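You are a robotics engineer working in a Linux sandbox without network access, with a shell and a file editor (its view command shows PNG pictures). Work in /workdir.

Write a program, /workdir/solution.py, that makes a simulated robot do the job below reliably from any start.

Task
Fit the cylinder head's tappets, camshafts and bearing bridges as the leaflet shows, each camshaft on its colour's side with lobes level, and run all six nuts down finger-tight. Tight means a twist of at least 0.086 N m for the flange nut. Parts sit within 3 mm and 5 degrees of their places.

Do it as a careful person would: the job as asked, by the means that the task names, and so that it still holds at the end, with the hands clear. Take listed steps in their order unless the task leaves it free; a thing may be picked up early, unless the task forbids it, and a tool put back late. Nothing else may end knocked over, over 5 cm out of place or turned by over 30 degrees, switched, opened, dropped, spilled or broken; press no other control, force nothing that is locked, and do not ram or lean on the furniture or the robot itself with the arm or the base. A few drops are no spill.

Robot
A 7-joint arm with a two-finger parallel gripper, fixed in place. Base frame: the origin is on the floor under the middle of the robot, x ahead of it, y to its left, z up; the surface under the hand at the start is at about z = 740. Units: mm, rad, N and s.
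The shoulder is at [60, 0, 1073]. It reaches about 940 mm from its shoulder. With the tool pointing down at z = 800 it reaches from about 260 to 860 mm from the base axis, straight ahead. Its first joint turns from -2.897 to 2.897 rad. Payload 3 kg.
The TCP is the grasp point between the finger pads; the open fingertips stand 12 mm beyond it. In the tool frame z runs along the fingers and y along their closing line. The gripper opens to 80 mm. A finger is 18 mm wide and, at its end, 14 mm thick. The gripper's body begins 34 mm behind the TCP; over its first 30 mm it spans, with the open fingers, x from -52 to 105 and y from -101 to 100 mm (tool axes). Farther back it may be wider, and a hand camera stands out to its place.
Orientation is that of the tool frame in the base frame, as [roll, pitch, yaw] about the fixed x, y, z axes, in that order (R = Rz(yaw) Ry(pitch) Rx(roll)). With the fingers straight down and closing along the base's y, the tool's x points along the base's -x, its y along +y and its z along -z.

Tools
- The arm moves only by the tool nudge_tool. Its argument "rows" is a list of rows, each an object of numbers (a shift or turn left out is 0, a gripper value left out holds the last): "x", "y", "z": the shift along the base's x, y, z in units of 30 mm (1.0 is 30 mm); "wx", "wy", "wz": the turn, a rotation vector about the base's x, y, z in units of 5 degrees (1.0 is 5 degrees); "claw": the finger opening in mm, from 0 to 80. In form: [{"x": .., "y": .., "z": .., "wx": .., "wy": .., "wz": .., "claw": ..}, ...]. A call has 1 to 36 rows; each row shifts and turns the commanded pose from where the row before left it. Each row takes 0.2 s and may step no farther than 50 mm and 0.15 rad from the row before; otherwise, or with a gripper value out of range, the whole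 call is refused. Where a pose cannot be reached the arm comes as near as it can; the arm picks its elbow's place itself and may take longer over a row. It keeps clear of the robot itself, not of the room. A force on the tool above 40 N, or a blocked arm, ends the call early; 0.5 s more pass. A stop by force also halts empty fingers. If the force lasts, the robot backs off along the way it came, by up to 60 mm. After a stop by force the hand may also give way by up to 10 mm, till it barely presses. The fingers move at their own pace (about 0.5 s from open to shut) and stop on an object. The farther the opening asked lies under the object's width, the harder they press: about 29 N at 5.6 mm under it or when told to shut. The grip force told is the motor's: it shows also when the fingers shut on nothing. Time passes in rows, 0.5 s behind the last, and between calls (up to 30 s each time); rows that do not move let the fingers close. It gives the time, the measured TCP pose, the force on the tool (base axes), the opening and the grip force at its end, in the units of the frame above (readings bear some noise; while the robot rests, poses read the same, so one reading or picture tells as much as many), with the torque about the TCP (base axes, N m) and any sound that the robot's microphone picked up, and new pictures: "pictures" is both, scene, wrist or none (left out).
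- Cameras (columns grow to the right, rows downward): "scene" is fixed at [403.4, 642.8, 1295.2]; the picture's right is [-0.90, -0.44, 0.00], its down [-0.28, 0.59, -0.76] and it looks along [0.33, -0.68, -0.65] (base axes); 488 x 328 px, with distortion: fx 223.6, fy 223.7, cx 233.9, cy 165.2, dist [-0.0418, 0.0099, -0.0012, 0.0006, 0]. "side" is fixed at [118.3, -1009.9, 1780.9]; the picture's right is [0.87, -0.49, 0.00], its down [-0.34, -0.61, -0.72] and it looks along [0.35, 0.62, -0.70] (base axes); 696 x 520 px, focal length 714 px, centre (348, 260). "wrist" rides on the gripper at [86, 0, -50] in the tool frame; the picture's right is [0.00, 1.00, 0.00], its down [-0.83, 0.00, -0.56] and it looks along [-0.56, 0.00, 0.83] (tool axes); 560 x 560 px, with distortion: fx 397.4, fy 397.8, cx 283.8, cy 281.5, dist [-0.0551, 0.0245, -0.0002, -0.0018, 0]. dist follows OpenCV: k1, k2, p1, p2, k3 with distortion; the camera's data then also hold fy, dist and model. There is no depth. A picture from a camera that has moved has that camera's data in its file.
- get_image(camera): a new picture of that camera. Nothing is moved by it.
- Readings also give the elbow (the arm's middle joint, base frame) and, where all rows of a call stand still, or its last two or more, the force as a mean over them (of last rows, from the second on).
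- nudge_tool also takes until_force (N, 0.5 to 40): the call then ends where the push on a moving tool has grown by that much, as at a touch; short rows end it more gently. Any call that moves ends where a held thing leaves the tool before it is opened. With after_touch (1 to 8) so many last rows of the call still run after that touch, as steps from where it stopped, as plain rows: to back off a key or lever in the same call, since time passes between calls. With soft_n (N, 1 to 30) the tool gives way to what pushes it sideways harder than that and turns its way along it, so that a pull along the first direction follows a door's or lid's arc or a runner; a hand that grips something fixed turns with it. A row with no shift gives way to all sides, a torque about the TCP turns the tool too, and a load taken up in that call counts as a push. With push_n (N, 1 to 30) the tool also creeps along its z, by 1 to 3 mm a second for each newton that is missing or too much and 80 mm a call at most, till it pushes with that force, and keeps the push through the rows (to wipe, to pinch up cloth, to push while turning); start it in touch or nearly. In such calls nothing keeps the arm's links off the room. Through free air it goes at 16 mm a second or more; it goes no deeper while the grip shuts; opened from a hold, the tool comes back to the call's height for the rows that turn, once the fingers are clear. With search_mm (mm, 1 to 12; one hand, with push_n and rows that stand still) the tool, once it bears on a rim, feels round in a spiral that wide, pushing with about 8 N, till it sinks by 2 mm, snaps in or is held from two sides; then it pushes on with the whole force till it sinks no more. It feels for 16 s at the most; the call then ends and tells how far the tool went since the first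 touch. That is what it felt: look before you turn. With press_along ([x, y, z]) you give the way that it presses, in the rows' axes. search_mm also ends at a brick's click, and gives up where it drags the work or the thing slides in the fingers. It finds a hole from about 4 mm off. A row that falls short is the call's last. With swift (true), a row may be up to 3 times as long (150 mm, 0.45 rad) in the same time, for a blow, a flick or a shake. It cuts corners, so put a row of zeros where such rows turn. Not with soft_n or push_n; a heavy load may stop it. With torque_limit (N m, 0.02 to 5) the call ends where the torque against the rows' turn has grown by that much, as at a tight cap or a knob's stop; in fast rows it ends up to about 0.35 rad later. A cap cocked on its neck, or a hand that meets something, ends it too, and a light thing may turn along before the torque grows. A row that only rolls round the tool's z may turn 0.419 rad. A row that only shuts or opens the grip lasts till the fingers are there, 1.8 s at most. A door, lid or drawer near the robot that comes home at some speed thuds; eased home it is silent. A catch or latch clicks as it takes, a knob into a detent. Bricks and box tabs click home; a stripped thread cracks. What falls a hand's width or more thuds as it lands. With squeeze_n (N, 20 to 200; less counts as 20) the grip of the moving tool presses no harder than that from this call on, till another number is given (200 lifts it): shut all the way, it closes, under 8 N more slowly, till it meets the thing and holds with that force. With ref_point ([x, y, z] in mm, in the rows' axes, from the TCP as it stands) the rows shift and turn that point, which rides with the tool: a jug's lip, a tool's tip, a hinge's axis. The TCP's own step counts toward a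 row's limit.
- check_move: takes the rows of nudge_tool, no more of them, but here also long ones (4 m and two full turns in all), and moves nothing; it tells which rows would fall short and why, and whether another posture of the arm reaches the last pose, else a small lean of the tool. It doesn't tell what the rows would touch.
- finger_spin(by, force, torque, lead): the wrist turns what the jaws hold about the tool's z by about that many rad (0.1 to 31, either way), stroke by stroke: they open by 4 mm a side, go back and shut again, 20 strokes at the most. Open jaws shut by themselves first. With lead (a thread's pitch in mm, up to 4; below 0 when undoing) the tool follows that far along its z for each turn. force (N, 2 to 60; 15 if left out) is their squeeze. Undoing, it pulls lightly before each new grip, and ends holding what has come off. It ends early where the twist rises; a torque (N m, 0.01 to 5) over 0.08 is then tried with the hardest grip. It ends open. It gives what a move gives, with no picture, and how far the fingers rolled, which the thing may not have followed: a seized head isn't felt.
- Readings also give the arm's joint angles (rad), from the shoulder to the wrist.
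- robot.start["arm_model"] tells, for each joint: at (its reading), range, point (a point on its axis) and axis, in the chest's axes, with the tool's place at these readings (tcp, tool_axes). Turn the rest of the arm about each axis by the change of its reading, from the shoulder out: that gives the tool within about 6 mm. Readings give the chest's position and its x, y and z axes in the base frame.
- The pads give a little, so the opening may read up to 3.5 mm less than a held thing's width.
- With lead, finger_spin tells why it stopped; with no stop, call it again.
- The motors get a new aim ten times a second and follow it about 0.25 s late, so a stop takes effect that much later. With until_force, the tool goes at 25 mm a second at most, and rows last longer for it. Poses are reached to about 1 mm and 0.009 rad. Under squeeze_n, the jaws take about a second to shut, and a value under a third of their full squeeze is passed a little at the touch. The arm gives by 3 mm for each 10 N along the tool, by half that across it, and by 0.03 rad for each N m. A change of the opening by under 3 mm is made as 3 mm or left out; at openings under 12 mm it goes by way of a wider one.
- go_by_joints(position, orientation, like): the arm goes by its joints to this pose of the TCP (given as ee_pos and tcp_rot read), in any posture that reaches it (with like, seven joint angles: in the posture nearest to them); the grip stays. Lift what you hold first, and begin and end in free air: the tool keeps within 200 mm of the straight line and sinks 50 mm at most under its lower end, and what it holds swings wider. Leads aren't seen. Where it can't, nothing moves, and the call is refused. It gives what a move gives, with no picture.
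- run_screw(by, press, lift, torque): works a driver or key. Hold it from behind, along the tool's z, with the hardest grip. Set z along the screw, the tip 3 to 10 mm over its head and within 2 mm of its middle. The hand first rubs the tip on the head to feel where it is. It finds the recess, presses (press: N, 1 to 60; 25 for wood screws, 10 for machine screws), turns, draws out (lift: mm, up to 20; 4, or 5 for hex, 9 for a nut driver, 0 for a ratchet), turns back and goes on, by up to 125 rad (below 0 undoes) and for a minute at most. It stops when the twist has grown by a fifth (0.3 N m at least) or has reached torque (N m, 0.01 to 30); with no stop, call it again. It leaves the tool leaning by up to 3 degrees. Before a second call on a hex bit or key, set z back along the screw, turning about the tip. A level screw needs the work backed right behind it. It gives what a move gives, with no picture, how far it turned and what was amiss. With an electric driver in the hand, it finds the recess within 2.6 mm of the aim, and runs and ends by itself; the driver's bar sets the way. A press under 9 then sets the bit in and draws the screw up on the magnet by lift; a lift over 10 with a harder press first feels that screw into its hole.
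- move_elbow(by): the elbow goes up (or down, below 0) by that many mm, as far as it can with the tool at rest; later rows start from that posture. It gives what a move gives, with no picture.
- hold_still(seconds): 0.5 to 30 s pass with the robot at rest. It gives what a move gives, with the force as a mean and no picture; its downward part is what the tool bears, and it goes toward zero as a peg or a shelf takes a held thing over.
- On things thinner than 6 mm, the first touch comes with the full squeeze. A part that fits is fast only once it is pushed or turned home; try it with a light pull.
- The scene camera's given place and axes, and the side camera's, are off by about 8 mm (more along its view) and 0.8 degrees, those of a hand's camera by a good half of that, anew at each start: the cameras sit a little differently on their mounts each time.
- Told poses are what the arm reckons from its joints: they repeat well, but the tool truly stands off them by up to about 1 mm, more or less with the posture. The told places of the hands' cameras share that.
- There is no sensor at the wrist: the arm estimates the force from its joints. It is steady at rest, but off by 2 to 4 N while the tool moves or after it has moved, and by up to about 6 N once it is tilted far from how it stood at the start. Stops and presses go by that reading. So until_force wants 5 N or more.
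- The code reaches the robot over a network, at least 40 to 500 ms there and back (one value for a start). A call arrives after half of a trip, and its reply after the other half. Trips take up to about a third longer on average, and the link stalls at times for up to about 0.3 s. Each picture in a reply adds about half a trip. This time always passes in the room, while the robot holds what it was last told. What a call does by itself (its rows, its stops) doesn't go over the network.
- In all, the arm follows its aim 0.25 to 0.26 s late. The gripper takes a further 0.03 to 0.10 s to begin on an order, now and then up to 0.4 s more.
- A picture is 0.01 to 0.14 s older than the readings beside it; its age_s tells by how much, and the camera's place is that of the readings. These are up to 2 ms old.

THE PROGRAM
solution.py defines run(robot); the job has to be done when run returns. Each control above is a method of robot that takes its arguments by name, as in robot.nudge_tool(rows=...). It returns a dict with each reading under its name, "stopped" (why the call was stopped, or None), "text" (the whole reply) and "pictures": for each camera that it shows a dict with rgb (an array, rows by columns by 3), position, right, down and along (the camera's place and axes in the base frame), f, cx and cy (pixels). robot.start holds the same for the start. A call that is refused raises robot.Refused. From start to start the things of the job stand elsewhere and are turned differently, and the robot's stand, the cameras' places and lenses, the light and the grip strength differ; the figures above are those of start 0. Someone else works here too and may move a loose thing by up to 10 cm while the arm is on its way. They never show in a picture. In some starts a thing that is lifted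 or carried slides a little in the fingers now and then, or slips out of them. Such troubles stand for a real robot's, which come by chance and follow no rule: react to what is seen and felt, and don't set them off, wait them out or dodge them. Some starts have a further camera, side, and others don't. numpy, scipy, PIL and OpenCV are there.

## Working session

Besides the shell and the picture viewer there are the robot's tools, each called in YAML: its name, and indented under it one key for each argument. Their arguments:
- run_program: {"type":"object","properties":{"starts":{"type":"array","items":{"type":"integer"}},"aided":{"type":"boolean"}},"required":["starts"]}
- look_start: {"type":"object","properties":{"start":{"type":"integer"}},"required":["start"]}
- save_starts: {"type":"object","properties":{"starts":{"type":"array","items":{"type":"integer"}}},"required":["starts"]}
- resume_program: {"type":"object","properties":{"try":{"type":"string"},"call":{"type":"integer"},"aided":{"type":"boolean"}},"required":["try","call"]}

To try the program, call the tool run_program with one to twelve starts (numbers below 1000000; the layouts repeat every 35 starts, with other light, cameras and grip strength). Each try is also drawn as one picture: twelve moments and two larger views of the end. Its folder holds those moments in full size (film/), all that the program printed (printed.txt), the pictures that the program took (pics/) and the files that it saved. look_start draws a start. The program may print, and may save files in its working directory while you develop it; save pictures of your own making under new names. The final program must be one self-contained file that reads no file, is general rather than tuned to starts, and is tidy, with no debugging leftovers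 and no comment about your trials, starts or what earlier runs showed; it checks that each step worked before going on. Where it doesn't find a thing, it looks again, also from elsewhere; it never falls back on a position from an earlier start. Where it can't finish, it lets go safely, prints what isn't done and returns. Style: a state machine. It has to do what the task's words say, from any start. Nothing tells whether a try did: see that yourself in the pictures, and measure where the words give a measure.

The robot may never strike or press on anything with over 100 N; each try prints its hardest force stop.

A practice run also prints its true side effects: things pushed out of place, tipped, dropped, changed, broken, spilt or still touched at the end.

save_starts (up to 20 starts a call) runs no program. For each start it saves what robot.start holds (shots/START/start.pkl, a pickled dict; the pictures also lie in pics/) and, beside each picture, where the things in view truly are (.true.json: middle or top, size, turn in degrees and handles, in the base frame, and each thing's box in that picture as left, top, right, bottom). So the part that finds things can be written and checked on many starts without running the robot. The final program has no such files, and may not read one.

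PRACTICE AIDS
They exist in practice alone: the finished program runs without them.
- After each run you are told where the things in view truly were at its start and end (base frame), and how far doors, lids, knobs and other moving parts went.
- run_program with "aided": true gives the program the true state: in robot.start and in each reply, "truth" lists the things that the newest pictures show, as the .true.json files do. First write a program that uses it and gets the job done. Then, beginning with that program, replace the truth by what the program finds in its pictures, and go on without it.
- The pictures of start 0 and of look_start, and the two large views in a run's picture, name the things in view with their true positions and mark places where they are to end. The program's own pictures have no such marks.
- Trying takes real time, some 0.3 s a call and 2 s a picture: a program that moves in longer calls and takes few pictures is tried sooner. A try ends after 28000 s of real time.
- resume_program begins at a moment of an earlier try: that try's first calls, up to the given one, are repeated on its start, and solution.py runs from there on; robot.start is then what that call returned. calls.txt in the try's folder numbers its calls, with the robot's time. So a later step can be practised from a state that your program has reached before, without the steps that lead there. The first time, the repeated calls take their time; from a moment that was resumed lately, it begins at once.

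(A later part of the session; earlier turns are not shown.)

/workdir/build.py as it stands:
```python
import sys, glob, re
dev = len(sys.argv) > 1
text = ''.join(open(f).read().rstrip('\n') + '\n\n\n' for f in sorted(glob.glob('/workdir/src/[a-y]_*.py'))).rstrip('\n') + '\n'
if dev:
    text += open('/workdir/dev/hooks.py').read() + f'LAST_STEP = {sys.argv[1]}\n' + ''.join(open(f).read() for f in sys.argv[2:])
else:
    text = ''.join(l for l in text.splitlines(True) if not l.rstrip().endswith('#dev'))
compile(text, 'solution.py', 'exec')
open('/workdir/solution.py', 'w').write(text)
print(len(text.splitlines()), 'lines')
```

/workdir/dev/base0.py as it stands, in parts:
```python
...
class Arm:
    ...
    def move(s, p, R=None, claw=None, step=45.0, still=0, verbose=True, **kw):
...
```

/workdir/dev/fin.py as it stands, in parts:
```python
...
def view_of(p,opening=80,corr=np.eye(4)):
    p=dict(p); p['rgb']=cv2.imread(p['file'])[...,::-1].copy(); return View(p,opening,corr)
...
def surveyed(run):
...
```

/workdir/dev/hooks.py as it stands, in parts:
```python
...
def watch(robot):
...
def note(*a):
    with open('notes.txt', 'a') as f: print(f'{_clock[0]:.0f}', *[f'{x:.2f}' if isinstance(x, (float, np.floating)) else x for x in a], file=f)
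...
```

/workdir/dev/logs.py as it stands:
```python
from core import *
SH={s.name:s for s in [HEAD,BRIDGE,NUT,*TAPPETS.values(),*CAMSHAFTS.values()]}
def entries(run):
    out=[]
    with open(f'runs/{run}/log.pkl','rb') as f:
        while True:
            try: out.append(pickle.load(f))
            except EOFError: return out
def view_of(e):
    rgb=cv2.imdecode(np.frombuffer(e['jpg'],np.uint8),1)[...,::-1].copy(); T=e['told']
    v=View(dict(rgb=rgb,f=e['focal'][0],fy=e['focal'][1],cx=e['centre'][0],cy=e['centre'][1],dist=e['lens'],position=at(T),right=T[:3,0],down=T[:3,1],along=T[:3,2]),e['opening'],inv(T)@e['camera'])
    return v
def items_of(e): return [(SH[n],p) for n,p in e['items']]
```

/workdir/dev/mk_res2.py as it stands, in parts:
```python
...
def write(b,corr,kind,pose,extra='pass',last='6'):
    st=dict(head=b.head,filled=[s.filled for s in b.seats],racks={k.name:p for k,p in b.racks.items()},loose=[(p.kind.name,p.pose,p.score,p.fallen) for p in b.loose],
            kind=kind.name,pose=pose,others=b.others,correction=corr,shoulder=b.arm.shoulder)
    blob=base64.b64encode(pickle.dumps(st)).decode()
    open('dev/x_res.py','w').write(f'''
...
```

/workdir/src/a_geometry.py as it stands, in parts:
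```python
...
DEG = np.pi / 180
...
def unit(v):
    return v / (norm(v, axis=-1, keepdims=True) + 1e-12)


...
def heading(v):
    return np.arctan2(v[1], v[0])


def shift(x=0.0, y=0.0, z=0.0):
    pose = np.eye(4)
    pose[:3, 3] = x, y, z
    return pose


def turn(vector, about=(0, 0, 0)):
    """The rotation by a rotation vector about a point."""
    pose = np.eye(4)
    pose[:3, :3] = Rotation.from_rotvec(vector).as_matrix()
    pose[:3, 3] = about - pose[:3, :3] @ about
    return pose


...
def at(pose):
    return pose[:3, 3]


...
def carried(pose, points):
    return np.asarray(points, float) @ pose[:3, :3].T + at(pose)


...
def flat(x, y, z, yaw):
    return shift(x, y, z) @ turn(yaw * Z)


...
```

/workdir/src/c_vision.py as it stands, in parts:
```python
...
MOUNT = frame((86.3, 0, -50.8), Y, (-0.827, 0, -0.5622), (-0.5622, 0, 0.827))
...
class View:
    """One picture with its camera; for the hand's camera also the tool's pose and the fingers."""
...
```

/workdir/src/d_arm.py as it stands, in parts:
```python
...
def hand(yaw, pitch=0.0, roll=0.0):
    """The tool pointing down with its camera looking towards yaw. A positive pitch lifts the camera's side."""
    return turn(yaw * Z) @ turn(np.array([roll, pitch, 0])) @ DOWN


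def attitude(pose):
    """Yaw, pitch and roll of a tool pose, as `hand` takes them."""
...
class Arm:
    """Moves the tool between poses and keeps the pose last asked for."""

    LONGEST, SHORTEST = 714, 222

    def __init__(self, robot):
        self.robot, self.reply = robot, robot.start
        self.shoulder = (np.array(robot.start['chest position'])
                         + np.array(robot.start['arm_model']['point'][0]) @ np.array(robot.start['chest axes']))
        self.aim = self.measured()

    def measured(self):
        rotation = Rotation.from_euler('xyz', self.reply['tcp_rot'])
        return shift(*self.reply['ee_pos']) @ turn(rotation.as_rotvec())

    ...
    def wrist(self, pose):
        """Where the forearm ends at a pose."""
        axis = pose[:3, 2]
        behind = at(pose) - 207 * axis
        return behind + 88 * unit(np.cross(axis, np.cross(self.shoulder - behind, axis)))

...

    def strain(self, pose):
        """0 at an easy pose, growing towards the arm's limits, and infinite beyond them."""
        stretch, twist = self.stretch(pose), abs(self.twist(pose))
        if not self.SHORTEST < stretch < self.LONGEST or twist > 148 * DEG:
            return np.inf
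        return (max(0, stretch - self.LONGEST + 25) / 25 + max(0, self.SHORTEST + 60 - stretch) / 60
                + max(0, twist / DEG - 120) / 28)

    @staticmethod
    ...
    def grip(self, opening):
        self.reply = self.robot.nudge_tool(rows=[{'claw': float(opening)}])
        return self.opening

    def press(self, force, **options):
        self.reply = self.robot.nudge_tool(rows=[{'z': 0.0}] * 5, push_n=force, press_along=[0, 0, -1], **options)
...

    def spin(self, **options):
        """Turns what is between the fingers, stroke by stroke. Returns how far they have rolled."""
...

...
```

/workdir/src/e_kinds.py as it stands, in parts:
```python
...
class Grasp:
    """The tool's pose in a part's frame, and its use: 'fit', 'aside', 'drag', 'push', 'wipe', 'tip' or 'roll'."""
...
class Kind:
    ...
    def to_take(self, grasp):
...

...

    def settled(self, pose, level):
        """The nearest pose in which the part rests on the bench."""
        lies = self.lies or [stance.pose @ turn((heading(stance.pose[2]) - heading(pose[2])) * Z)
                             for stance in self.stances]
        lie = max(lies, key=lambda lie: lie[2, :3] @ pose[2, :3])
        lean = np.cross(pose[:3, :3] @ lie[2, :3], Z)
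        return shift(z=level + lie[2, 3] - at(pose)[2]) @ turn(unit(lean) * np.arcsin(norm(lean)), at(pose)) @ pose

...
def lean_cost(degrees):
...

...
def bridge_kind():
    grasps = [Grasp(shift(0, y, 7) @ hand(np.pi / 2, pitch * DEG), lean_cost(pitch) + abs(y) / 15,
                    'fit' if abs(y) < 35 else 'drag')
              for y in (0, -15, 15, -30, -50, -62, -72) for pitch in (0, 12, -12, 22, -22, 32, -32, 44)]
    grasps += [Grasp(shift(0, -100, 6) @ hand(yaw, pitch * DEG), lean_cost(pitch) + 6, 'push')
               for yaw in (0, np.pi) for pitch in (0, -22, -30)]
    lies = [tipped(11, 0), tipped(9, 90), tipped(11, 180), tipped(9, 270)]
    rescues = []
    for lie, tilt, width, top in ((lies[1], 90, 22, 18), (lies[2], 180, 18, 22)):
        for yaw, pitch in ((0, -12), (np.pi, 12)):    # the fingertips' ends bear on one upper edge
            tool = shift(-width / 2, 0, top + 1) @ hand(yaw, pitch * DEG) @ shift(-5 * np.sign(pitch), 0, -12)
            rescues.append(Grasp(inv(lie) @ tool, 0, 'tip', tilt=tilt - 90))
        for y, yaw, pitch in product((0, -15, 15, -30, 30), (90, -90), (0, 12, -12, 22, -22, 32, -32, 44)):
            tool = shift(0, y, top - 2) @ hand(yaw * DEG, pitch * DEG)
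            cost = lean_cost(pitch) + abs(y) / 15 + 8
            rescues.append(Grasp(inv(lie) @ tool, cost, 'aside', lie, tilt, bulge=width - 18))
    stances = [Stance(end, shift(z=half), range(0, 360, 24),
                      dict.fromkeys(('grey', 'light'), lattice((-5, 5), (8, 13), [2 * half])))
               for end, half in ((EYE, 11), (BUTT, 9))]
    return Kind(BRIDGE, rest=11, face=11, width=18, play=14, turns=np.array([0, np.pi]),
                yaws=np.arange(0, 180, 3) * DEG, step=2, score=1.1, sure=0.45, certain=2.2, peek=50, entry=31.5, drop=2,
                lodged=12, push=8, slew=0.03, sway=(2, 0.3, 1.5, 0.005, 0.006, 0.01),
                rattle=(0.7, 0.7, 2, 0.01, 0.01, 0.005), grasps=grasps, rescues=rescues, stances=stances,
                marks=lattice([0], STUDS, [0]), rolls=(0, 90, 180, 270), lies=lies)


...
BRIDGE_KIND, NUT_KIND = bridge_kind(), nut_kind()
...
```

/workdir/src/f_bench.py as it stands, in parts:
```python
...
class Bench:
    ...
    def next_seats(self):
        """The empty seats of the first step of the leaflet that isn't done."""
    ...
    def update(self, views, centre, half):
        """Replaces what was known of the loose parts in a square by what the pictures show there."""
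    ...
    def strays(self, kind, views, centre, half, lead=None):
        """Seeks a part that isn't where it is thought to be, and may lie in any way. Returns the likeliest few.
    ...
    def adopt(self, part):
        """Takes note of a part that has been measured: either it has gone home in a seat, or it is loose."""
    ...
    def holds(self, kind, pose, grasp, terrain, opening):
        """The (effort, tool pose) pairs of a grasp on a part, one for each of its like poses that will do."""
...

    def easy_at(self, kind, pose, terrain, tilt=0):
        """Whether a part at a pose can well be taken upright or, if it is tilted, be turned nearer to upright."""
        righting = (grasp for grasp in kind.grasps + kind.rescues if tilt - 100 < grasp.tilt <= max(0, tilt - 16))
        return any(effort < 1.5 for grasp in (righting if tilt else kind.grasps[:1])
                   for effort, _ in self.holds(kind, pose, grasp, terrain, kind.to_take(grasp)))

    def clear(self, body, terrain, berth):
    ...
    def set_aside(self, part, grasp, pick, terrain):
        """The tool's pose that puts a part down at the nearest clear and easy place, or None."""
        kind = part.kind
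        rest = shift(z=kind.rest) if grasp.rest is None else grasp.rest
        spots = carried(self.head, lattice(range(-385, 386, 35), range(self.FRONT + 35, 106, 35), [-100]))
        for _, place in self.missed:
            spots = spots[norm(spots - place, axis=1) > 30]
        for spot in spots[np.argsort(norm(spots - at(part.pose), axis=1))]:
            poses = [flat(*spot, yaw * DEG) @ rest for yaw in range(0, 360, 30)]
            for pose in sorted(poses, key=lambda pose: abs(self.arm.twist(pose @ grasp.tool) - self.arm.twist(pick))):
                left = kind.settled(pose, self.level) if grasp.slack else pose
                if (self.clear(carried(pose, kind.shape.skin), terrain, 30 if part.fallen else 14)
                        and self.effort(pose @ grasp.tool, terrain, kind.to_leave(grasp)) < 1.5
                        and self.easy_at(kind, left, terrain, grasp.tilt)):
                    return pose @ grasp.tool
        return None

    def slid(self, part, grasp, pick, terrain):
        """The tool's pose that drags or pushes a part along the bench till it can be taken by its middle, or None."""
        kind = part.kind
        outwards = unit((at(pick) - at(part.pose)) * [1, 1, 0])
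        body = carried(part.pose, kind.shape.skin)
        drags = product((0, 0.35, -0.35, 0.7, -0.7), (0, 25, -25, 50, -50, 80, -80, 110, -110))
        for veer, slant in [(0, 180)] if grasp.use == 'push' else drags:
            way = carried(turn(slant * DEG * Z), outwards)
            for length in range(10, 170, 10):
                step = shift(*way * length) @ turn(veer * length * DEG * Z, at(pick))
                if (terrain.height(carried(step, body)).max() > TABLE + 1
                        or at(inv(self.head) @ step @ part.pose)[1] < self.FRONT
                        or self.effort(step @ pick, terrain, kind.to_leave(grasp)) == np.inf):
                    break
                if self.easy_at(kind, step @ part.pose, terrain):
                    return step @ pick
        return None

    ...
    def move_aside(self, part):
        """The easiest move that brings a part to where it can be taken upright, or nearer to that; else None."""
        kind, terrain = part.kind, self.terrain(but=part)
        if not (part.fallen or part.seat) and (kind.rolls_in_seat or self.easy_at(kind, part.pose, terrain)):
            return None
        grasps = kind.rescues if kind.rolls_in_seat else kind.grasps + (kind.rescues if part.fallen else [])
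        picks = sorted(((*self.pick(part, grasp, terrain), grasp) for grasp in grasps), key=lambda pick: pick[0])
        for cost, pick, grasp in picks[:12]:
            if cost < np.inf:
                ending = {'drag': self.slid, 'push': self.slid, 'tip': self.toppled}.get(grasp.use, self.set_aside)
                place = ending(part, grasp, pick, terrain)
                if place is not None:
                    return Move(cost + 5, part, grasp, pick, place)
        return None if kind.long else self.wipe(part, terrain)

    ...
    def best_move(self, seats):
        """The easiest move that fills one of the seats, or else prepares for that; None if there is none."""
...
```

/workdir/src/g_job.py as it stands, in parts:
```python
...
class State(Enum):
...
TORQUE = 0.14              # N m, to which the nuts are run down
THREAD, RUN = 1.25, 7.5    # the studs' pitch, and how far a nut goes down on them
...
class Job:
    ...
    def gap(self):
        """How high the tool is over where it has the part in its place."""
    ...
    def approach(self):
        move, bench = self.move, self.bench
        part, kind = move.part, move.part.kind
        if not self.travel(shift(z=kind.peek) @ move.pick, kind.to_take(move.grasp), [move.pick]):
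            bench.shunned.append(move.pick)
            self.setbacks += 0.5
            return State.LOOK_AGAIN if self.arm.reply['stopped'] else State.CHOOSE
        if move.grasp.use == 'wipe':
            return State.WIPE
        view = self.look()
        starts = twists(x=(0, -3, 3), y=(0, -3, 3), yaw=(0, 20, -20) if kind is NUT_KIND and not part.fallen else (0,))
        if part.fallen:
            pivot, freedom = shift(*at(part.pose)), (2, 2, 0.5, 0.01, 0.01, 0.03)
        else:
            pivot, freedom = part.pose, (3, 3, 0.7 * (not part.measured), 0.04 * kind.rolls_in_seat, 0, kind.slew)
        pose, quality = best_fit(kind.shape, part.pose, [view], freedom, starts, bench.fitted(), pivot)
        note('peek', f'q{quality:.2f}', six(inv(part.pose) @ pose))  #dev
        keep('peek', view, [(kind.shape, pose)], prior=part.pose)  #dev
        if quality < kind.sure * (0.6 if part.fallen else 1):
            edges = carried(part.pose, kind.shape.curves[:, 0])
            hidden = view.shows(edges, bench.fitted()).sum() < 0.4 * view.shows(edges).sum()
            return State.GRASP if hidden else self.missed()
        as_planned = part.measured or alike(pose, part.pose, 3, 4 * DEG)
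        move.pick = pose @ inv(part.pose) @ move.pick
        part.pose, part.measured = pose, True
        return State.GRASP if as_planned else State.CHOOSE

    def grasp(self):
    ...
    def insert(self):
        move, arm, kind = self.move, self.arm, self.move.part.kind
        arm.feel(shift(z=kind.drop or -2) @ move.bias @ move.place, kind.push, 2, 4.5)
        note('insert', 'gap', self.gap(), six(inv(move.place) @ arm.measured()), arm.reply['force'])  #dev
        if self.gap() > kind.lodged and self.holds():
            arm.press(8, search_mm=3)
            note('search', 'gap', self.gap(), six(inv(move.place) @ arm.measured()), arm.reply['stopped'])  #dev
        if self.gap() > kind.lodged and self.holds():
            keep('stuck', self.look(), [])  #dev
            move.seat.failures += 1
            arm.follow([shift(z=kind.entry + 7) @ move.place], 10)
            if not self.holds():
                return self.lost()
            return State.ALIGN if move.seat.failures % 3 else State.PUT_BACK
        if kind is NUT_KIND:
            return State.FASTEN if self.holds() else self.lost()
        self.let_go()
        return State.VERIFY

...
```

```bash
cd /workdir && cat > dev/t_fk.py <<'EOF'
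from core import *
s=pickle.load(open('shots/462/start.pkl','rb')); m=s['arm_model']; C=np.array(s['chest position'])
def fk(q):
    T=np.eye(4); pts=[]; axes=[]
    for p,a,q0,qq in zip(m['point'],m['axis'],m['at'],q):
        pts.append(carried(T,p)+C); axes.append(T[:3,:3]@a)
        T=T@turn(np.array(a)*(qq-q0),np.array(p))
    return np.array(pts),np.array(axes),carried(T,m['tcp'])+C
if __name__=='__main__':
    head=pickle.load(open('/tmp/462.pkl','rb'))[0]
    for q in ([1.138, 0.859, -0.775, 2.133, 0.955, 0.155, 0.216],[0.892, 0.7, -0.637, 2.208, -0.079, 0.059, 1.07]):
        P,A,t=fk(q); print('tcp',t,'elbow',carried(inv(head),P[3]).round(),'wrist',carried(inv(head),P[4]).round(),'forearm axis',inv(head)[:3,:3]@A[4],'j6 axis',inv(head)[:3,:3]@A[5])
EOF
python3 dev/t_fk.py; grep -n "on something" -B4 -A2 runs/032_start20/notes.txt | grep -v '   #' | cut -c1-230 | head -24
```

```text
tcp [652.19 115.76 803.68] elbow [-100. -252.  394.] wrist [118. -97. 106.] forearm axis [ 0.56  0.2  -0.81] j6 axis [-0.44  0.89 -0.09]
tcp [650.19 118.18 799.08] elbow [ -37. -274.  431.] wrist [ 163. -137.  122.] forearm axis [ 0.46  0.16 -0.87] j6 axis [-0.87  0.29 -0.41]
1178-2917 == CHOOSE
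1179-2917 move nut [352.8 -70.8 -92.6] aside c7.4 [-86.3 -28.   -0. ] -> aside 0 [350.  -70.  -90.9] [-30.  49.   0.]
1180-2917 == APPROACH
1181-2927 squared [-0.478, -0.349, 0.003, 2.135, -0.003, 1.354, -0.782]
1182:2933 STOP stopped in row 17: the arm was blocked (forearm on something outside); the commanded pose is now the measured one [453.7, -198.6, 797.6] [-2.0, 0.7, 1.2]
1183-2933 == LOOK_AGAIN
1184-2942 squared [-0.48, -0.354, 0.014, 2.138, 0.002, 1.351, -0.782]
--
1274-3154 == APPROACH
1275-3165 peek q0.46 [ 0.4 -0.2 -0.5][-0.1  0.1  0. ]
1277-3165 == GRASP
1278:3168 STOP stopped in row 4: the arm was blocked (hand on something outside); the commanded pose is now the measured one [455.5, -130.2, 787.4] [-2.9, 0.7, 1.0]
1279:3170 STOP stopped in row 3: the arm was blocked (hand on something outside); the commanded pose is now the measured one [458.4, -130.4, 787.0] [-3.4, 0.7, 2.0]
1280-3170 down 30.82 [-16.7   2.2 -25.8][-0.7  0.2  0.6]
1281-3171 MISSED nut [283.3 -69.7 -93. ]
```

```bash
cd /workdir && cat > dev/t_bend.py <<'EOF'
from logs import *
import glob,re
class R: pass
r=R(); r.start=pickle.load(open('shots/462/start.pkl','rb')); arm=Arm(r)
def bl(pose):
    way=arm.wrist(pose)-arm.shoulder; reach=norm(way)
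    slope=np.arcsin(way[2]/reach)-np.arccos(np.clip((393**2+reach**2-327**2)/(2*393*reach),-1,1))-0.21
    out=unit(way*(1,1,0)); ax=pose[:3,2]
    return (slope-np.arctan2(ax[2],ax@out))/DEG, abs(np.arcsin(ax@np.cross(Z,out)))/DEG
if __name__=='__main__':
    rows=[]
    for f in sorted(glob.glob('runs/*/log.pkl')):
        run=f.split('/')[1]
        if int(run[:3])<14: continue
        try: E=[e for e in entries(run) if isinstance(e,dict) and 'told' in e]
        except Exception: continue
        rows+=[(*bl(e['told']@inv(MOUNT)),e['tag'],run,e['t']) for e in E]
    pickle.dump(rows,open('/tmp/bend.pkl','wb'))
    for tags in (('peek',),('align','held','verify'),('survey','cal','again','search','examine')):
        A=np.array([x[:2] for x in rows if x[2] in tags]); Hh=np.histogram2d(A[:,1],A[:,0],[[0,5,10,15,20,25,30,60],[-60,-20,-10,0,10,20,30,40,180]])[0]
        print(tags,'cols b: <-20,-10,0,10,20,30,40,more; rows l: 0,5,..30'); print(Hh.astype(int))
    print(bl(shift(649,116,798)@hand(-32*DEG,-28*DEG)),bl(shift(453,-198,798)@hand(-86*DEG,-28*DEG)))
    for x in rows:
        if x[2]=='peek' and x[1]>10 and x[0]<x[1]: print(round(x[0]),round(x[1]),x[3],round(x[4]),end=' | ')
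EOF
python3 dev/t_bend.py
```

```text
('peek',) cols b: <-20,-10,0,10,20,30,40,more; rows l: 0,5,..30
[[  3   1   9  59 209 287 236 268]
 [  2   5   2   9   7   5  15  16]
 [  0   0   1   3   9  15  13  14]
 [  0   5   0   1   5   9  12   6]
 [  0   0   2   3   0   3   4   3]
 [  0   0   1   2   0   7  20   9]
 [  0   1   0   2   1   1   6  11]]
('align', 'held', 'verify') cols b: <-20,-10,0,10,20,30,40,more; rows l: 0,5,..30
[[   2    2   13   83  147  566 2516 1909]
 [   2    3    5   22    9   50  110   58]
 [   0    2    1    4   27   20   59   32]
 [   0    2    1    1   35   65   57   31]
 [   2    1    3    1    3   37    4   18]
 [   4    0    3    1    2   16   12   24]
 [   3    4    2    5    3    4    4   17]]
('survey', 'cal', 'again', 'search', 'examine') cols b: <-20,-10,0,10,20,30,40,more; rows l: 0,5,..30
[[   0    0    0    0   28   68  233 1734]
 [   0    0    0    0   36   90   58  271]
 [   0    0    0    0   34  172  122  502]
 [   0    0    0    0    1   61   32  275]
 [   0    0    0    0    0    7   20  243]
 [   0    0    0    0    1    0    9   80]
 [   0    0    0    0    0    0    0   40]]
(np.float64(0.37075854439915573), np.float64(20.516881755239968)) (np.float64(-3.6344998433369424), np.float64(25.94008317804096))
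6 20 014_start369 303 | 2 31 014_start369 1270 | 13 18 014_start373 174 | 21 27 014_start380 623 | 23 27 014_start380 725 | 22 27 014_start380 847 | -12 19 014_start381 1064 | -11 20 014_start381 1067 | -15 17 016_start380 274 | 6 20 017_start404 286 | 3 31 017_start404 1463 | 12 18 017_start409 550 | 11 11 017_start409 1558 | 1 18 023_start427 145 | 32 58 024_start420 311 | 32 57 024_start420 377 | 32 58 024_start420 434 | 32 57 024_start420 490 | 23 27 025_start420 415 | 10 11 030_start0 214 | 9 11 031_start0 521 | 9 11 031_start0 601 | 17 19 032_start18 428 | 8 28 032_start20 2846 | -3 26 032_start20 2888 | -13 44 032_start20 2998 | -18 20 032_start20 3112 | 6 28 032_start20 3165 | 20 26 032_start22 1226 | -2 11 032_start25 713 | 4 23 032_start25 888 | 20 31 032_start25 1713 | 30 30 032_start29 2165 | 30 31 032_start31 170 | 0 21 032_start31 1508 | -6 21 032_start31 1584 | -15 16 036_start450 487 | 
```

```bash
cd /workdir && cp -r src old/src_038 && python3 - <<'EOF'
import sys; sys.path.insert(0,'dev'); from ed import sub
sub('d_arm.py','''    LONGEST, SHORTEST = 714, 222
''','''    LONGEST, SHORTEST = 714, 222
    UPPER_ARM, FOREARM, CRANK = 327, 393, 0.21    # the forearm's last joint points more steeply down by CRANK
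''')
sub('d_arm.py','''    def strain(self, pose):
        """0 at an easy pose, growing towards the arm's limits, and infinite beyond them."""
        stretch, twist = self.stretch(pose), abs(self.twist(pose))
        if not self.SHORTEST < stretch < self.LONGEST or twist > 148 * DEG:
            return np.inf
        return (max(0, stretch - self.LONGEST + 25) / 25 + max(0, self.SHORTEST + 60 - stretch) / 60
                + max(0, twist / DEG - 120) / 28)
''','''    def awry(self, pose):
        """By how many degrees the hand leans too far sideways for the wrist's bend. The elbow would swing out."""
        way, axis = self.wrist(pose) - self.shoulder, pose[:3, 2]
        reach, out = norm(way), unit(way * (1, 1, 0))
        corner = np.arccos((self.FOREARM ** 2 + reach ** 2 - self.UPPER_ARM ** 2) / (2 * self.FOREARM * reach))
        bend = np.arcsin(way[2] / reach) - corner - self.CRANK - np.arctan2(axis[2], axis @ out)
        return max(0, np.arcsin(abs(axis[1] * out[0] - axis[0] * out[1])) - max(bend, 8 * DEG)) / DEG

    def strain(self, pose):
        """0 at an easy pose, growing towards the arm's limits, and infinite beyond them."""
        stretch, twist = self.stretch(pose), abs(self.twist(pose))
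        if not self.SHORTEST < stretch < self.LONGEST or twist > 148 * DEG:
            return np.inf
        return (max(0, stretch - self.LONGEST + 25) / 25 + max(0, self.SHORTEST + 60 - stretch) / 60
                + max(0, twist / DEG - 120) / 28 + 0.8 * self.awry(pose))
''')
sub('e_kinds.py','''        for y, yaw, pitch in product((0, -15, 15, -30, 30), (90, -90), (0, 12, -12, 22, -22, 32, -32, 44)):
            tool = shift(0, y, top - 2) @ hand(yaw * DEG, pitch * DEG)
            cost = lean_cost(pitch) + abs(y) / 15 + 8
            rescues.append(Grasp(inv(lie) @ tool, cost, 'aside', lie, tilt, bulge=width - 18))
''','''        for grasp, yaw in product(grasps, (0, np.pi)):    # it is moved like an upright one
            tool, use = flat(0, 0, 11, yaw) @ grasp.tool, 'aside' if grasp.use == 'fit' else grasp.use
            rescues.append(Grasp(inv(lie) @ tool, grasp.cost + 8, use, lie, tilt, bulge=width - 18))
''')
sub('e_kinds.py','''    def settled(self, pose, level):''','''    def onward(self, tilt):
        """The plain grasp on an upright part, or those that turn a tilted one nearer to upright."""
        righting = [grasp for grasp in self.grasps + self.rescues if tilt - 100 < grasp.tilt <= max(0, tilt - 16)]
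        return righting if tilt else self.grasps[:1]

    def lifts(self, tilt):
        """The handiest grasps that lift a part as it lies."""
        lifts = [grasp for grasp in self.grasps + self.rescues if grasp.tilt == tilt and grasp.use in ('fit', 'aside')]
        return [grasp for grasp in lifts if grasp.cost <= lifts[0].cost + 2]

    def settled(self, pose, level):''')
sub('f_bench.py','''    def easy_at(self, kind, pose, terrain, tilt=0):
        """Whether a part at a pose can well be taken upright or, if it is tilted, be turned nearer to upright."""
        righting = (grasp for grasp in kind.grasps + kind.rescues if tilt - 100 < grasp.tilt <= max(0, tilt - 16))
        return any(effort < 1.5 for grasp in (righting if tilt else kind.grasps[:1])
                   for effort, _ in self.holds(kind, pose, grasp, terrain, kind.to_take(grasp)))
''','''    def easy(self, kind, pose, grasps, terrain):
        """Whether a part at a pose can well be taken by one of the grasps."""
        return any(effort < 1.5 for grasp in grasps
                   for effort, _ in self.holds(kind, pose, grasp, terrain, kind.to_take(grasp)))
''')
sub('f_bench.py','''self.easy_at(kind, left, terrain, grasp.tilt)''','''self.easy(kind, left, kind.onward(grasp.tilt), terrain)''')
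sub('f_bench.py','''along the bench till it can be taken by its middle, or None."""
        kind = part.kind
''','''along the bench till it can be lifted, or None."""
        kind, lifts = part.kind, part.kind.lifts(grasp.tilt)
''')
sub('f_bench.py','''self.easy_at(kind, step @ part.pose, terrain):''','''self.easy(kind, step @ part.pose, lifts, terrain):''')
sub('f_bench.py','''(kind.rolls_in_seat or self.easy_at(kind, part.pose, terrain)):''','''(kind.rolls_in_seat or self.easy(kind, part.pose, kind.onward(0), terrain)):''')
sub('g_job.py','''            bench.shunned.append(move.pick)
            self.setbacks += 0.5
            return State.LOOK_AGAIN if self.arm.reply['stopped'] else State.CHOOSE
''','''            stopped = self.arm.reply['stopped']
            bench.shunned += [move.pick] * (4 if stopped else 1)
            self.setbacks += 0.5
            return State.LOOK_AGAIN if stopped else State.CHOOSE
''')
sub('g_job.py','''        if self.gap() > kind.lodged and self.holds():
            arm.press(8, search_mm=3)''','''        if self.gap() > min(kind.lodged, kind.entry - 1.3) and self.holds():
            arm.press(8, search_mm=3)''')
EOF
awk 'length>120 && !/#dev/' src/*.py; grep -n "easy_at" -r src dev/*.py | cut -c1-80; (python3 dev/t_plan.py $(seq 0 17) > /tmp/p1.txt & python3 dev/t_plan.py $(seq 18 34) > /tmp/p2.txt; wait); cat /tmp/p1.txt /tmp/p2.txt | cut -c1-260
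```

```text
        if not (part.fallen or part.seat) and (kind.rolls_in_seat or self.easy(kind, part.pose, kind.onward(0), terrain)):
6 4 CAM c3.1 b15.7 r-12
12 4 CAM c3.2 b15.7 r-12
14 5 STUCK nut [array([110., -77.])]
19 6 bridge[-147.  -33.] c18.3 p-12 r-0 y-72 ASIDE drag; low nut 211
21 4 nut[135. -74.] c15.2 p-31 r-0 y-0 ASIDE aside
23 5 CAM c4.3 b15.2 r-18
27 4 bridge[-140.  -33.] c17.3 p-22 r-0 y-72 ASIDE drag
28 5 bridge[-145.  -14.] c18.8 p-30 r-0 y-100 ASIDE push
30 4 bridge[-141.  -81.] c22.2 p-22 r0 y-72 ASIDE drag; low bridge 205
```

```bash
cd /workdir && python3 - <<'EOF'
import sys; sys.path.insert(0,'dev'); from ed import sub
sub('f_bench.py','''        if not (part.fallen or part.seat) and (kind.rolls_in_seat or self.easy(kind, part.pose, kind.onward(0), terrain)):
''','''        laid_out = not (part.fallen or part.seat)
        if laid_out and (kind.rolls_in_seat or self.easy(kind, part.pose, kind.onward(0), terrain)):
''')
EOF
cat > dev/x_nut.py <<'EOF'

def run(robot):
    watch(robot)
    robot.start.update({'chest position': [60,0,1073], 'arm_model': {'point': [[0, 0, 0]]}, 'chest axes': np.eye(3)})
    arm = Arm(robot); note('start', at(arm.measured()), arm.opening, arm.reply['force'])
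    arm.press(8, search_mm=3); note('pressed', at(arm.measured()), arm.reply['force'], arm.opening)
    View(robot.get_image(camera='wrist')['pictures']['wrist'])
    arm.grip(19)
    robot.get_image(camera='wrist')
    r = arm.spin(by=6, force=20, torque=TORQUE, lead=THREAD); note('spun', r, at(arm.measured()))
EOF
python3 build.py 6 dev/x_nut.py; awk '($2>717 && $2<724) || ($2>839 && $2<846)' runs/036_start462/calls.txt
```

```text
2218 lines
337 718.3 s nudge_tool
338 718.6 s get_image
339 721.1 s nudge_tool
340 722.3 s nudge_tool
341 723.3 s nudge_tool
396 840.1 s nudge_tool
397 840.4 s get_image
398 842.8 s nudge_tool
399 844.1 s nudge_tool
400 845.1 s nudge_tool
```

resume_program:
  try: "036_start462"
  call: 339

```text
start 462: the program ran to its end; ended at 756 s after 5 calls; force stops 0; side effects: none; picture: runs/039_start462/film.png
truly, at the start (base frame, mm): blue inlet camshaft middle [761.0, 167.0, 781.0], turned -51.0 degrees; wide bucket tappet middle [190.0, 663.0, 753.0], turned -51.0 degrees; wide bucket tappet middle [305.0, 543.0, 753.0], turned -39.0 degrees; wide bucket tappet middle [347.0, 699.0, 753.0], turned -68.0 degrees; wide bucket tappet middle [412.0, 530.0, 753.0], turned -13.0 degrees; red exhaust camshaft middle [818.0, 214.0, 781.0], turned -51.0 degrees; narrow bucket tappet middle [289.0, 616.0, 753.0], turned -25.0 degrees; narrow bucket tappet middle [375.0, 453.0, 753.0], turned -65.0 degrees; narrow bucket tappet middle [240.0, 699.0, 753.0], turned -48.0 degrees; narrow bucket tappet middle [253.0, 580.0, 753.0], turned -49.0 degrees; bearing bridge middle [109.0, 522.0, 751.0], turned -45.0 degrees; bearing bridge middle [185.0, 485.0, 751.0], turned -49.0 degrees; bearing bridge middle [252.0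, 378.0, 751.0], turned -67.0 degrees; flange nut middle [646.0, 156.0, 746.0], turned -49.0 degrees; flange nut middle [598.0, 213.0, 746.0], turned -38.0 degrees; flange nut middle [574.0, -11.0, 746.0], turned -49.0 degrees
truly, at the end (base frame, mm): blue inlet camshaft middle [497.0, 372.0, 864.0], turned -45.0 degrees; wide bucket tappet middle [457.0, 413.0, 835.0], turned -156.0 degrees; wide bucket tappet middle [483.0, 386.0, 835.0], turned -54.0 degrees; wide bucket tappet middle [528.0, 343.0, 835.0], turned -68.0 degrees; wide bucket tappet middle [554.0, 315.0, 835.0], turned -42.0 degrees; red exhaust camshaft middle [441.0, 315.0, 864.0], turned -45.0 degrees; narrow bucket tappet middle [471.0, 286.0, 835.0], turned -69.0 degrees; narrow bucket tappet middle [400.0, 356.0, 835.0], turned 117.0 degrees; narrow bucket tappet middle [427.0, 330.0, 835.0], turned -93.0 degrees; narrow bucket tappet middle [498.0, 259.0, 835.0], turned -124.0 degrees; bearing bridge middle [478.0, 336.0, 875.0], turned 135.0 degrees; bearing bridge middle [549.0, 265.0, 875.0], turned -45.0 degrees; bearing bridge middle [406.0, 407.0, 875.0], turned 135.0 degrees; flange nut middle [526.0, 385.0, 898.0], turned 61.0 degrees; flange nut middle [598.0, 213.0, 746.0], turned -38.0 degrees; flange nut middle [429.0, 287.0, 892.0], turned 30.0 degrees
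```

resume_program:
  try: "036_start462"
  call: 398

```text
start 462: the program ran to its end; ended at 876 s after 5 calls; force stops 0; side effects: none; picture: runs/040_start462/film.png
truly, at the start (base frame, mm): blue inlet camshaft middle [761.0, 167.0, 781.0], turned -51.0 degrees; wide bucket tappet middle [190.0, 663.0, 753.0], turned -51.0 degrees; wide bucket tappet middle [305.0, 543.0, 753.0], turned -39.0 degrees; wide bucket tappet middle [347.0, 699.0, 753.0], turned -68.0 degrees; wide bucket tappet middle [412.0, 530.0, 753.0], turned -13.0 degrees; red exhaust camshaft middle [818.0, 214.0, 781.0], turned -51.0 degrees; narrow bucket tappet middle [289.0, 616.0, 753.0], turned -25.0 degrees; narrow bucket tappet middle [375.0, 453.0, 753.0], turned -65.0 degrees; narrow bucket tappet middle [240.0, 699.0, 753.0], turned -48.0 degrees; narrow bucket tappet middle [253.0, 580.0, 753.0], turned -49.0 degrees; bearing bridge middle [109.0, 522.0, 751.0], turned -45.0 degrees; bearing bridge middle [185.0, 485.0, 751.0], turned -49.0 degrees; bearing bridge middle [252.0, 378.0, 751.0], turned -67.0 degrees; flange nut middle [646.0, 156.0, 746.0], turned -49.0 degrees; flange nut middle [598.0, 213.0, 746.0], turned -38.0 degrees; flange nut middle [574.0, -11.0, 746.0], turned -49.0 degrees
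truly, at the end (base frame, mm): blue inlet camshaft middle [497.0, 372.0, 864.0], turned -45.0 degrees; wide bucket tappet middle [457.0, 413.0, 835.0], turned -156.0 degrees; wide bucket tappet middle [528.0, 343.0, 835.0], turned -68.0 degrees; wide bucket tappet middle [554.0, 315.0, 835.0], turned -42.0 degrees; red exhaust camshaft middle [441.0, 315.0, 864.0], turned -45.0 degrees; narrow bucket tappet middle [471.0, 286.0, 835.0], turned -69.0 degrees; narrow bucket tappet middle [400.0, 356.0, 835.0], turned 117.0 degrees; narrow bucket tappet middle [498.0, 259.0, 835.0], turned -124.0 degrees; bearing bridge middle [478.0, 336.0, 875.0], turned 135.0 degrees; bearing bridge middle [549.0, 265.0, 875.0], turned -45.0 degrees; bearing bridge middle [406.0, 407.0, 875.0], turned 135.0 degrees; flange nut middle [554.0, 374.0, 846.0], turned -107.0 degrees; flange nut middle [598.0, 213.0, 746.0], turned -38.0 degrees; flange nut middle [429.0, 287.0, 892.0], turned 30.0 degrees; flange nut middle [526.0, 385.0, 898.0], turned 1.0 degrees; flange nut middle [673.0, 97.0, 746.0], turned -67.0 degrees
```

```bash
cd /workdir && cut -c1-220 runs/039_start462/notes.txt runs/040_start462/notes.txt; grep -v '   #' runs/036_start462/notes.txt | grep -A3 "^843 insert" | cut -c1-160
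```

```text
0 start [526.4 384.  912.7] 12.50 [-0.8, 1.5, -0.2]
727 STOP stopped in row 5: it sank and bears again, or is held from two sides; the commanded pose is now the measured one [526.4, 384.3, 910.2] [-0.7, 3.1, 0.0] [0.264, 0.41, 0.447, 2.0, -0.246, 0.784, -0.454]
727 pressed [526.4 384.3 910.2] [-0.7, 3.1, 0.0] 12.50
755 spun 6.00 [526.3 384.7 908.6]
0 start [526.4 384.5 910.5] 12.50 [-1.6, 3.7, 2.7]
847 STOP stopped in row 5: it sank and bears again, or is held from two sides; the commanded pose is now the measured one [526.4, 384.5, 910.5] [-1.0, 3.1, 2.2] [0.363, 0.387, 0.339, 2.012, -0.176, 0.759, -0.499]
847 pressed [526.4 384.5 910.5] [-1.0, 3.1, 2.2] 12.50
876 spun 6.00 [526.3 384.2 909.1]
843 insert gap 6.71 [-2.   0.7 -6.7][-0.2 -0.1  0.1] [-1.6, 3.7, 2.7]
843 == FASTEN
905 spin rolled 18.2 left 3.9 gap 3.41 [-0.9  0.4 -3.4][  None
974 spin rolled 18.9 left 0.1 gap 0.51 [-0.3 -0.1 -0.5][  None
```

```bash
cd /workdir && python3 - <<'EOF'
import sys; sys.path.insert(0,'dev'); from ed import sub
sub('g_job.py','''        if self.gap() > min(kind.lodged, kind.entry - 1.3) and self.holds():''','''        if (self.gap() > kind.lodged or kind is NUT_KIND) and self.holds():''')
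EOF
cat > dev/t_452.py <<'EOF'
from mk_res2 import *
b,corr,P,views=surveyed('035_start452'); hq=lambda p: at(inv(b.head)@p).round()
for s in b.seats: s.filled = s.step<5 or (s.step==5 and at(s.pose)[0]>-50)
b.loose=[p for p in b.loose if p.kind is NUT_KIND]
V=[view_of(p,80,corr) for p in P[105:108]]
lead=b.head@flat(-150,-93,-91,0)
f=b.strays(BRIDGE_KIND,V,at(lead),105,lead); print([(round(p.score,2),hq(p.pose),round(np.arccos(p.pose[2,2])/DEG),round(heading((inv(b.head)@p.pose)[:,1])/DEG)) for p in f[:2]])
write(b,corr,BRIDGE_KIND,f[0].pose,'job.step = 5; b.adopt(job.leads.pop()); job.find_head = lambda: State.CHOOSE','5')
b.arm.aim=V[-1].tool; b.adopt(f[0]); part=f[0]; t=time.time()
m=b.best_move(b.next_seats()); print(time.time()-t)
if m: print(m.grasp.use,m.cost,hq(m.pick),(np.array(attitude(inv(b.head)@m.pick))/DEG).round(),hq(m.goal))
EOF
python3 dev/t_452.py; awk '($2>856 && $2<890)' runs/035_start452/calls.txt
```

```text
2222 lines
[(np.float64(2.79), array([-150.,  -94.,  -93.]), 89, -58), (np.float64(1.56), array([-125.,  -63.,  -57.]), 29, -22)]
0.23381590843200684
drag 25.438892945259006 [-112. -156.  -82.] [122. -22.   0.] [-143. -154.  -91.]
394 857.4 s nudge_tool
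395 857.8 s get_image
396 888.3 s check_move
```

resume_program:
  try: "035_start452"
  call: 395

```text
start 452: the program ran to its end; ended at 1377 s after 236 calls; force stops 0; side effects: none; picture: runs/041_start452/film.png
truly, at the start (base frame, mm): blue inlet camshaft middle [723.0, 114.0, 781.0], turned -51.0 degrees; wide bucket tappet middle [186.0, 658.0, 753.0], turned -58.0 degrees; wide bucket tappet middle [380.0, 450.0, 753.0], turned -13.0 degrees; wide bucket tappet middle [323.0, 565.0, 753.0], turned -38.0 degrees; wide bucket tappet middle [436.0, 574.0, 753.0], turned -45.0 degrees; red exhaust camshaft middle [780.0, 161.0, 781.0], turned -51.0 degrees; narrow bucket tappet middle [350.0, 668.0, 753.0], turned -72.0 degrees; narrow bucket tappet middle [395.0, 535.0, 753.0], turned -33.0 degrees; narrow bucket tappet middle [237.0, 725.0, 753.0], turned -47.0 degrees; narrow bucket tappet middle [379.0, 617.0, 753.0], turned -69.0 degrees; bearing bridge middle [138.0, 543.0, 751.0], turned -66.0 degrees; bearing bridge middle [179.0, 465.0, 751.0], turned -52.0 degrees; bearing bridge middle [275.0, 374.0, 751.0], turned -56.0 degrees; flange nut middle [572.0, 169.0, 746.0], turned -30.0 degrees; flange nut middle [540.0, 91.0, 746.0], turned -45.0 degrees; flange nut middle [659.0, -26.0, 746.0], turned -35.0 degrees
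truly, at the end (base frame, mm): blue inlet camshaft middle [498.0, 372.0, 864.0], turned -45.0 degrees; wide bucket tappet middle [457.0, 413.0, 835.0], turned -161.0 degrees; wide bucket tappet middle [484.0, 386.0, 835.0], turned -55.0 degrees; wide bucket tappet middle [527.0, 342.0, 835.0], turned 29.0 degrees; red exhaust camshaft middle [441.0, 315.0, 864.0], turned -45.0 degrees; narrow bucket tappet middle [471.0, 286.0, 835.0], turned -161.0 degrees; narrow bucket tappet middle [400.0, 356.0, 835.0], turned -48.0 degrees; narrow bucket tappet middle [427.0, 330.0, 835.0], turned -91.0 degrees; narrow bucket tappet middle [498.0, 259.0, 835.0], turned -11.0 degrees; bearing bridge middle [478.0, 336.0, 875.0], turned 135.0 degrees; bearing bridge middle [548.0, 265.0, 875.0], turned -45.0 degrees; bearing bridge middle [407.0, 407.0, 875.0], turned -45.0 degrees; flange nut middle [572.0, 169.0, 746.0], turned -30.0 degrees; flange nut middle [540.0, 91.0, 746.0], turned -45.0 degrees; flange nut middle [659.0, -26.0, 746.0], turned -35.0 degrees; flange nut middle [423.0, 110.0, 746.0], turned -69.0 degrees
Not done: the nut at [  0. -69.] mm from the middle of the head.
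Not done: the nut at [ 0. 69.] mm from the middle of the head.
Not done: the nut at [-100.  -69.] mm from the middle of the head.
Not done: the nut at [-100.   69.] mm from the middle of the head.
Not done: the nut at [100. -69.] mm from the middle of the head.
Not done: the nut at [100.  69.] mm from the middle of the head.
```

```bash
cd /workdir; ./ev 041_start452 | cut -c1-170 | head -40
```

```text
0 move bridge [-150.3 -94.3 -91 ] drag c25.4 [76.6 -22 0 ] -> aside 90 [-143.3 -153.9 -91 ] [121.7 -22 0 ]
912 no way False [282.6 324.7 1076.4] [-15 24 0] 400.52 -2.02 [1.702, -0.44, -0.67, 2.456, 2.84, -0.576, -3.238]
970 leads s3.18 [-143 -152 -92] t90 | s2.15 [-146 -145 -80] t90 
1013 examined s2.57 [-143.7 -152 -91.8] t89 | s1.49 [-136.6 -108.5 -57.9] t90 
1013 move bridge [-143.7 -152 -91 ] aside c16.2 [77.1 0 0 ] -> aside 90 [-210 -140 -91] [-104.8 -0 0 ]
1082 examined s2.96 [-212.5 -139.2 -92.5] t90 | s1.21 [-149.6 -220.3 18.9] t74
1082 move bridge [-212.5 -139.2 -91 ] tip c6.3 [118.5 12 -0 ] -> aside 0 [-237.4 -131.9 -91 ] [163.6 12 -0 ]
1150 leads s3.34 [-224 -134 -90] t0 | s2.11 [-221 -128 -78] t90 
1198 examined s3.33 [-224.7 -134.7 -88.9] t0 | s1.44 [-240.7 -213.8 -30.9] t90 
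1243 LOST bridge [-195.3 -92.5 26.8]
1258 leads s3.17 [-195 -102 -90] t1 | s2.08 [-195 -109 -78] t90 
1302 examined s3.36 [-194.9 -102.7 -89.6] t1 | s1.59 [-226 -144.6 -25.4] t90
```

```bash
cd /workdir && python3 build.py 6 && cp -r src old/src_042
```

```text
2208 lines
```

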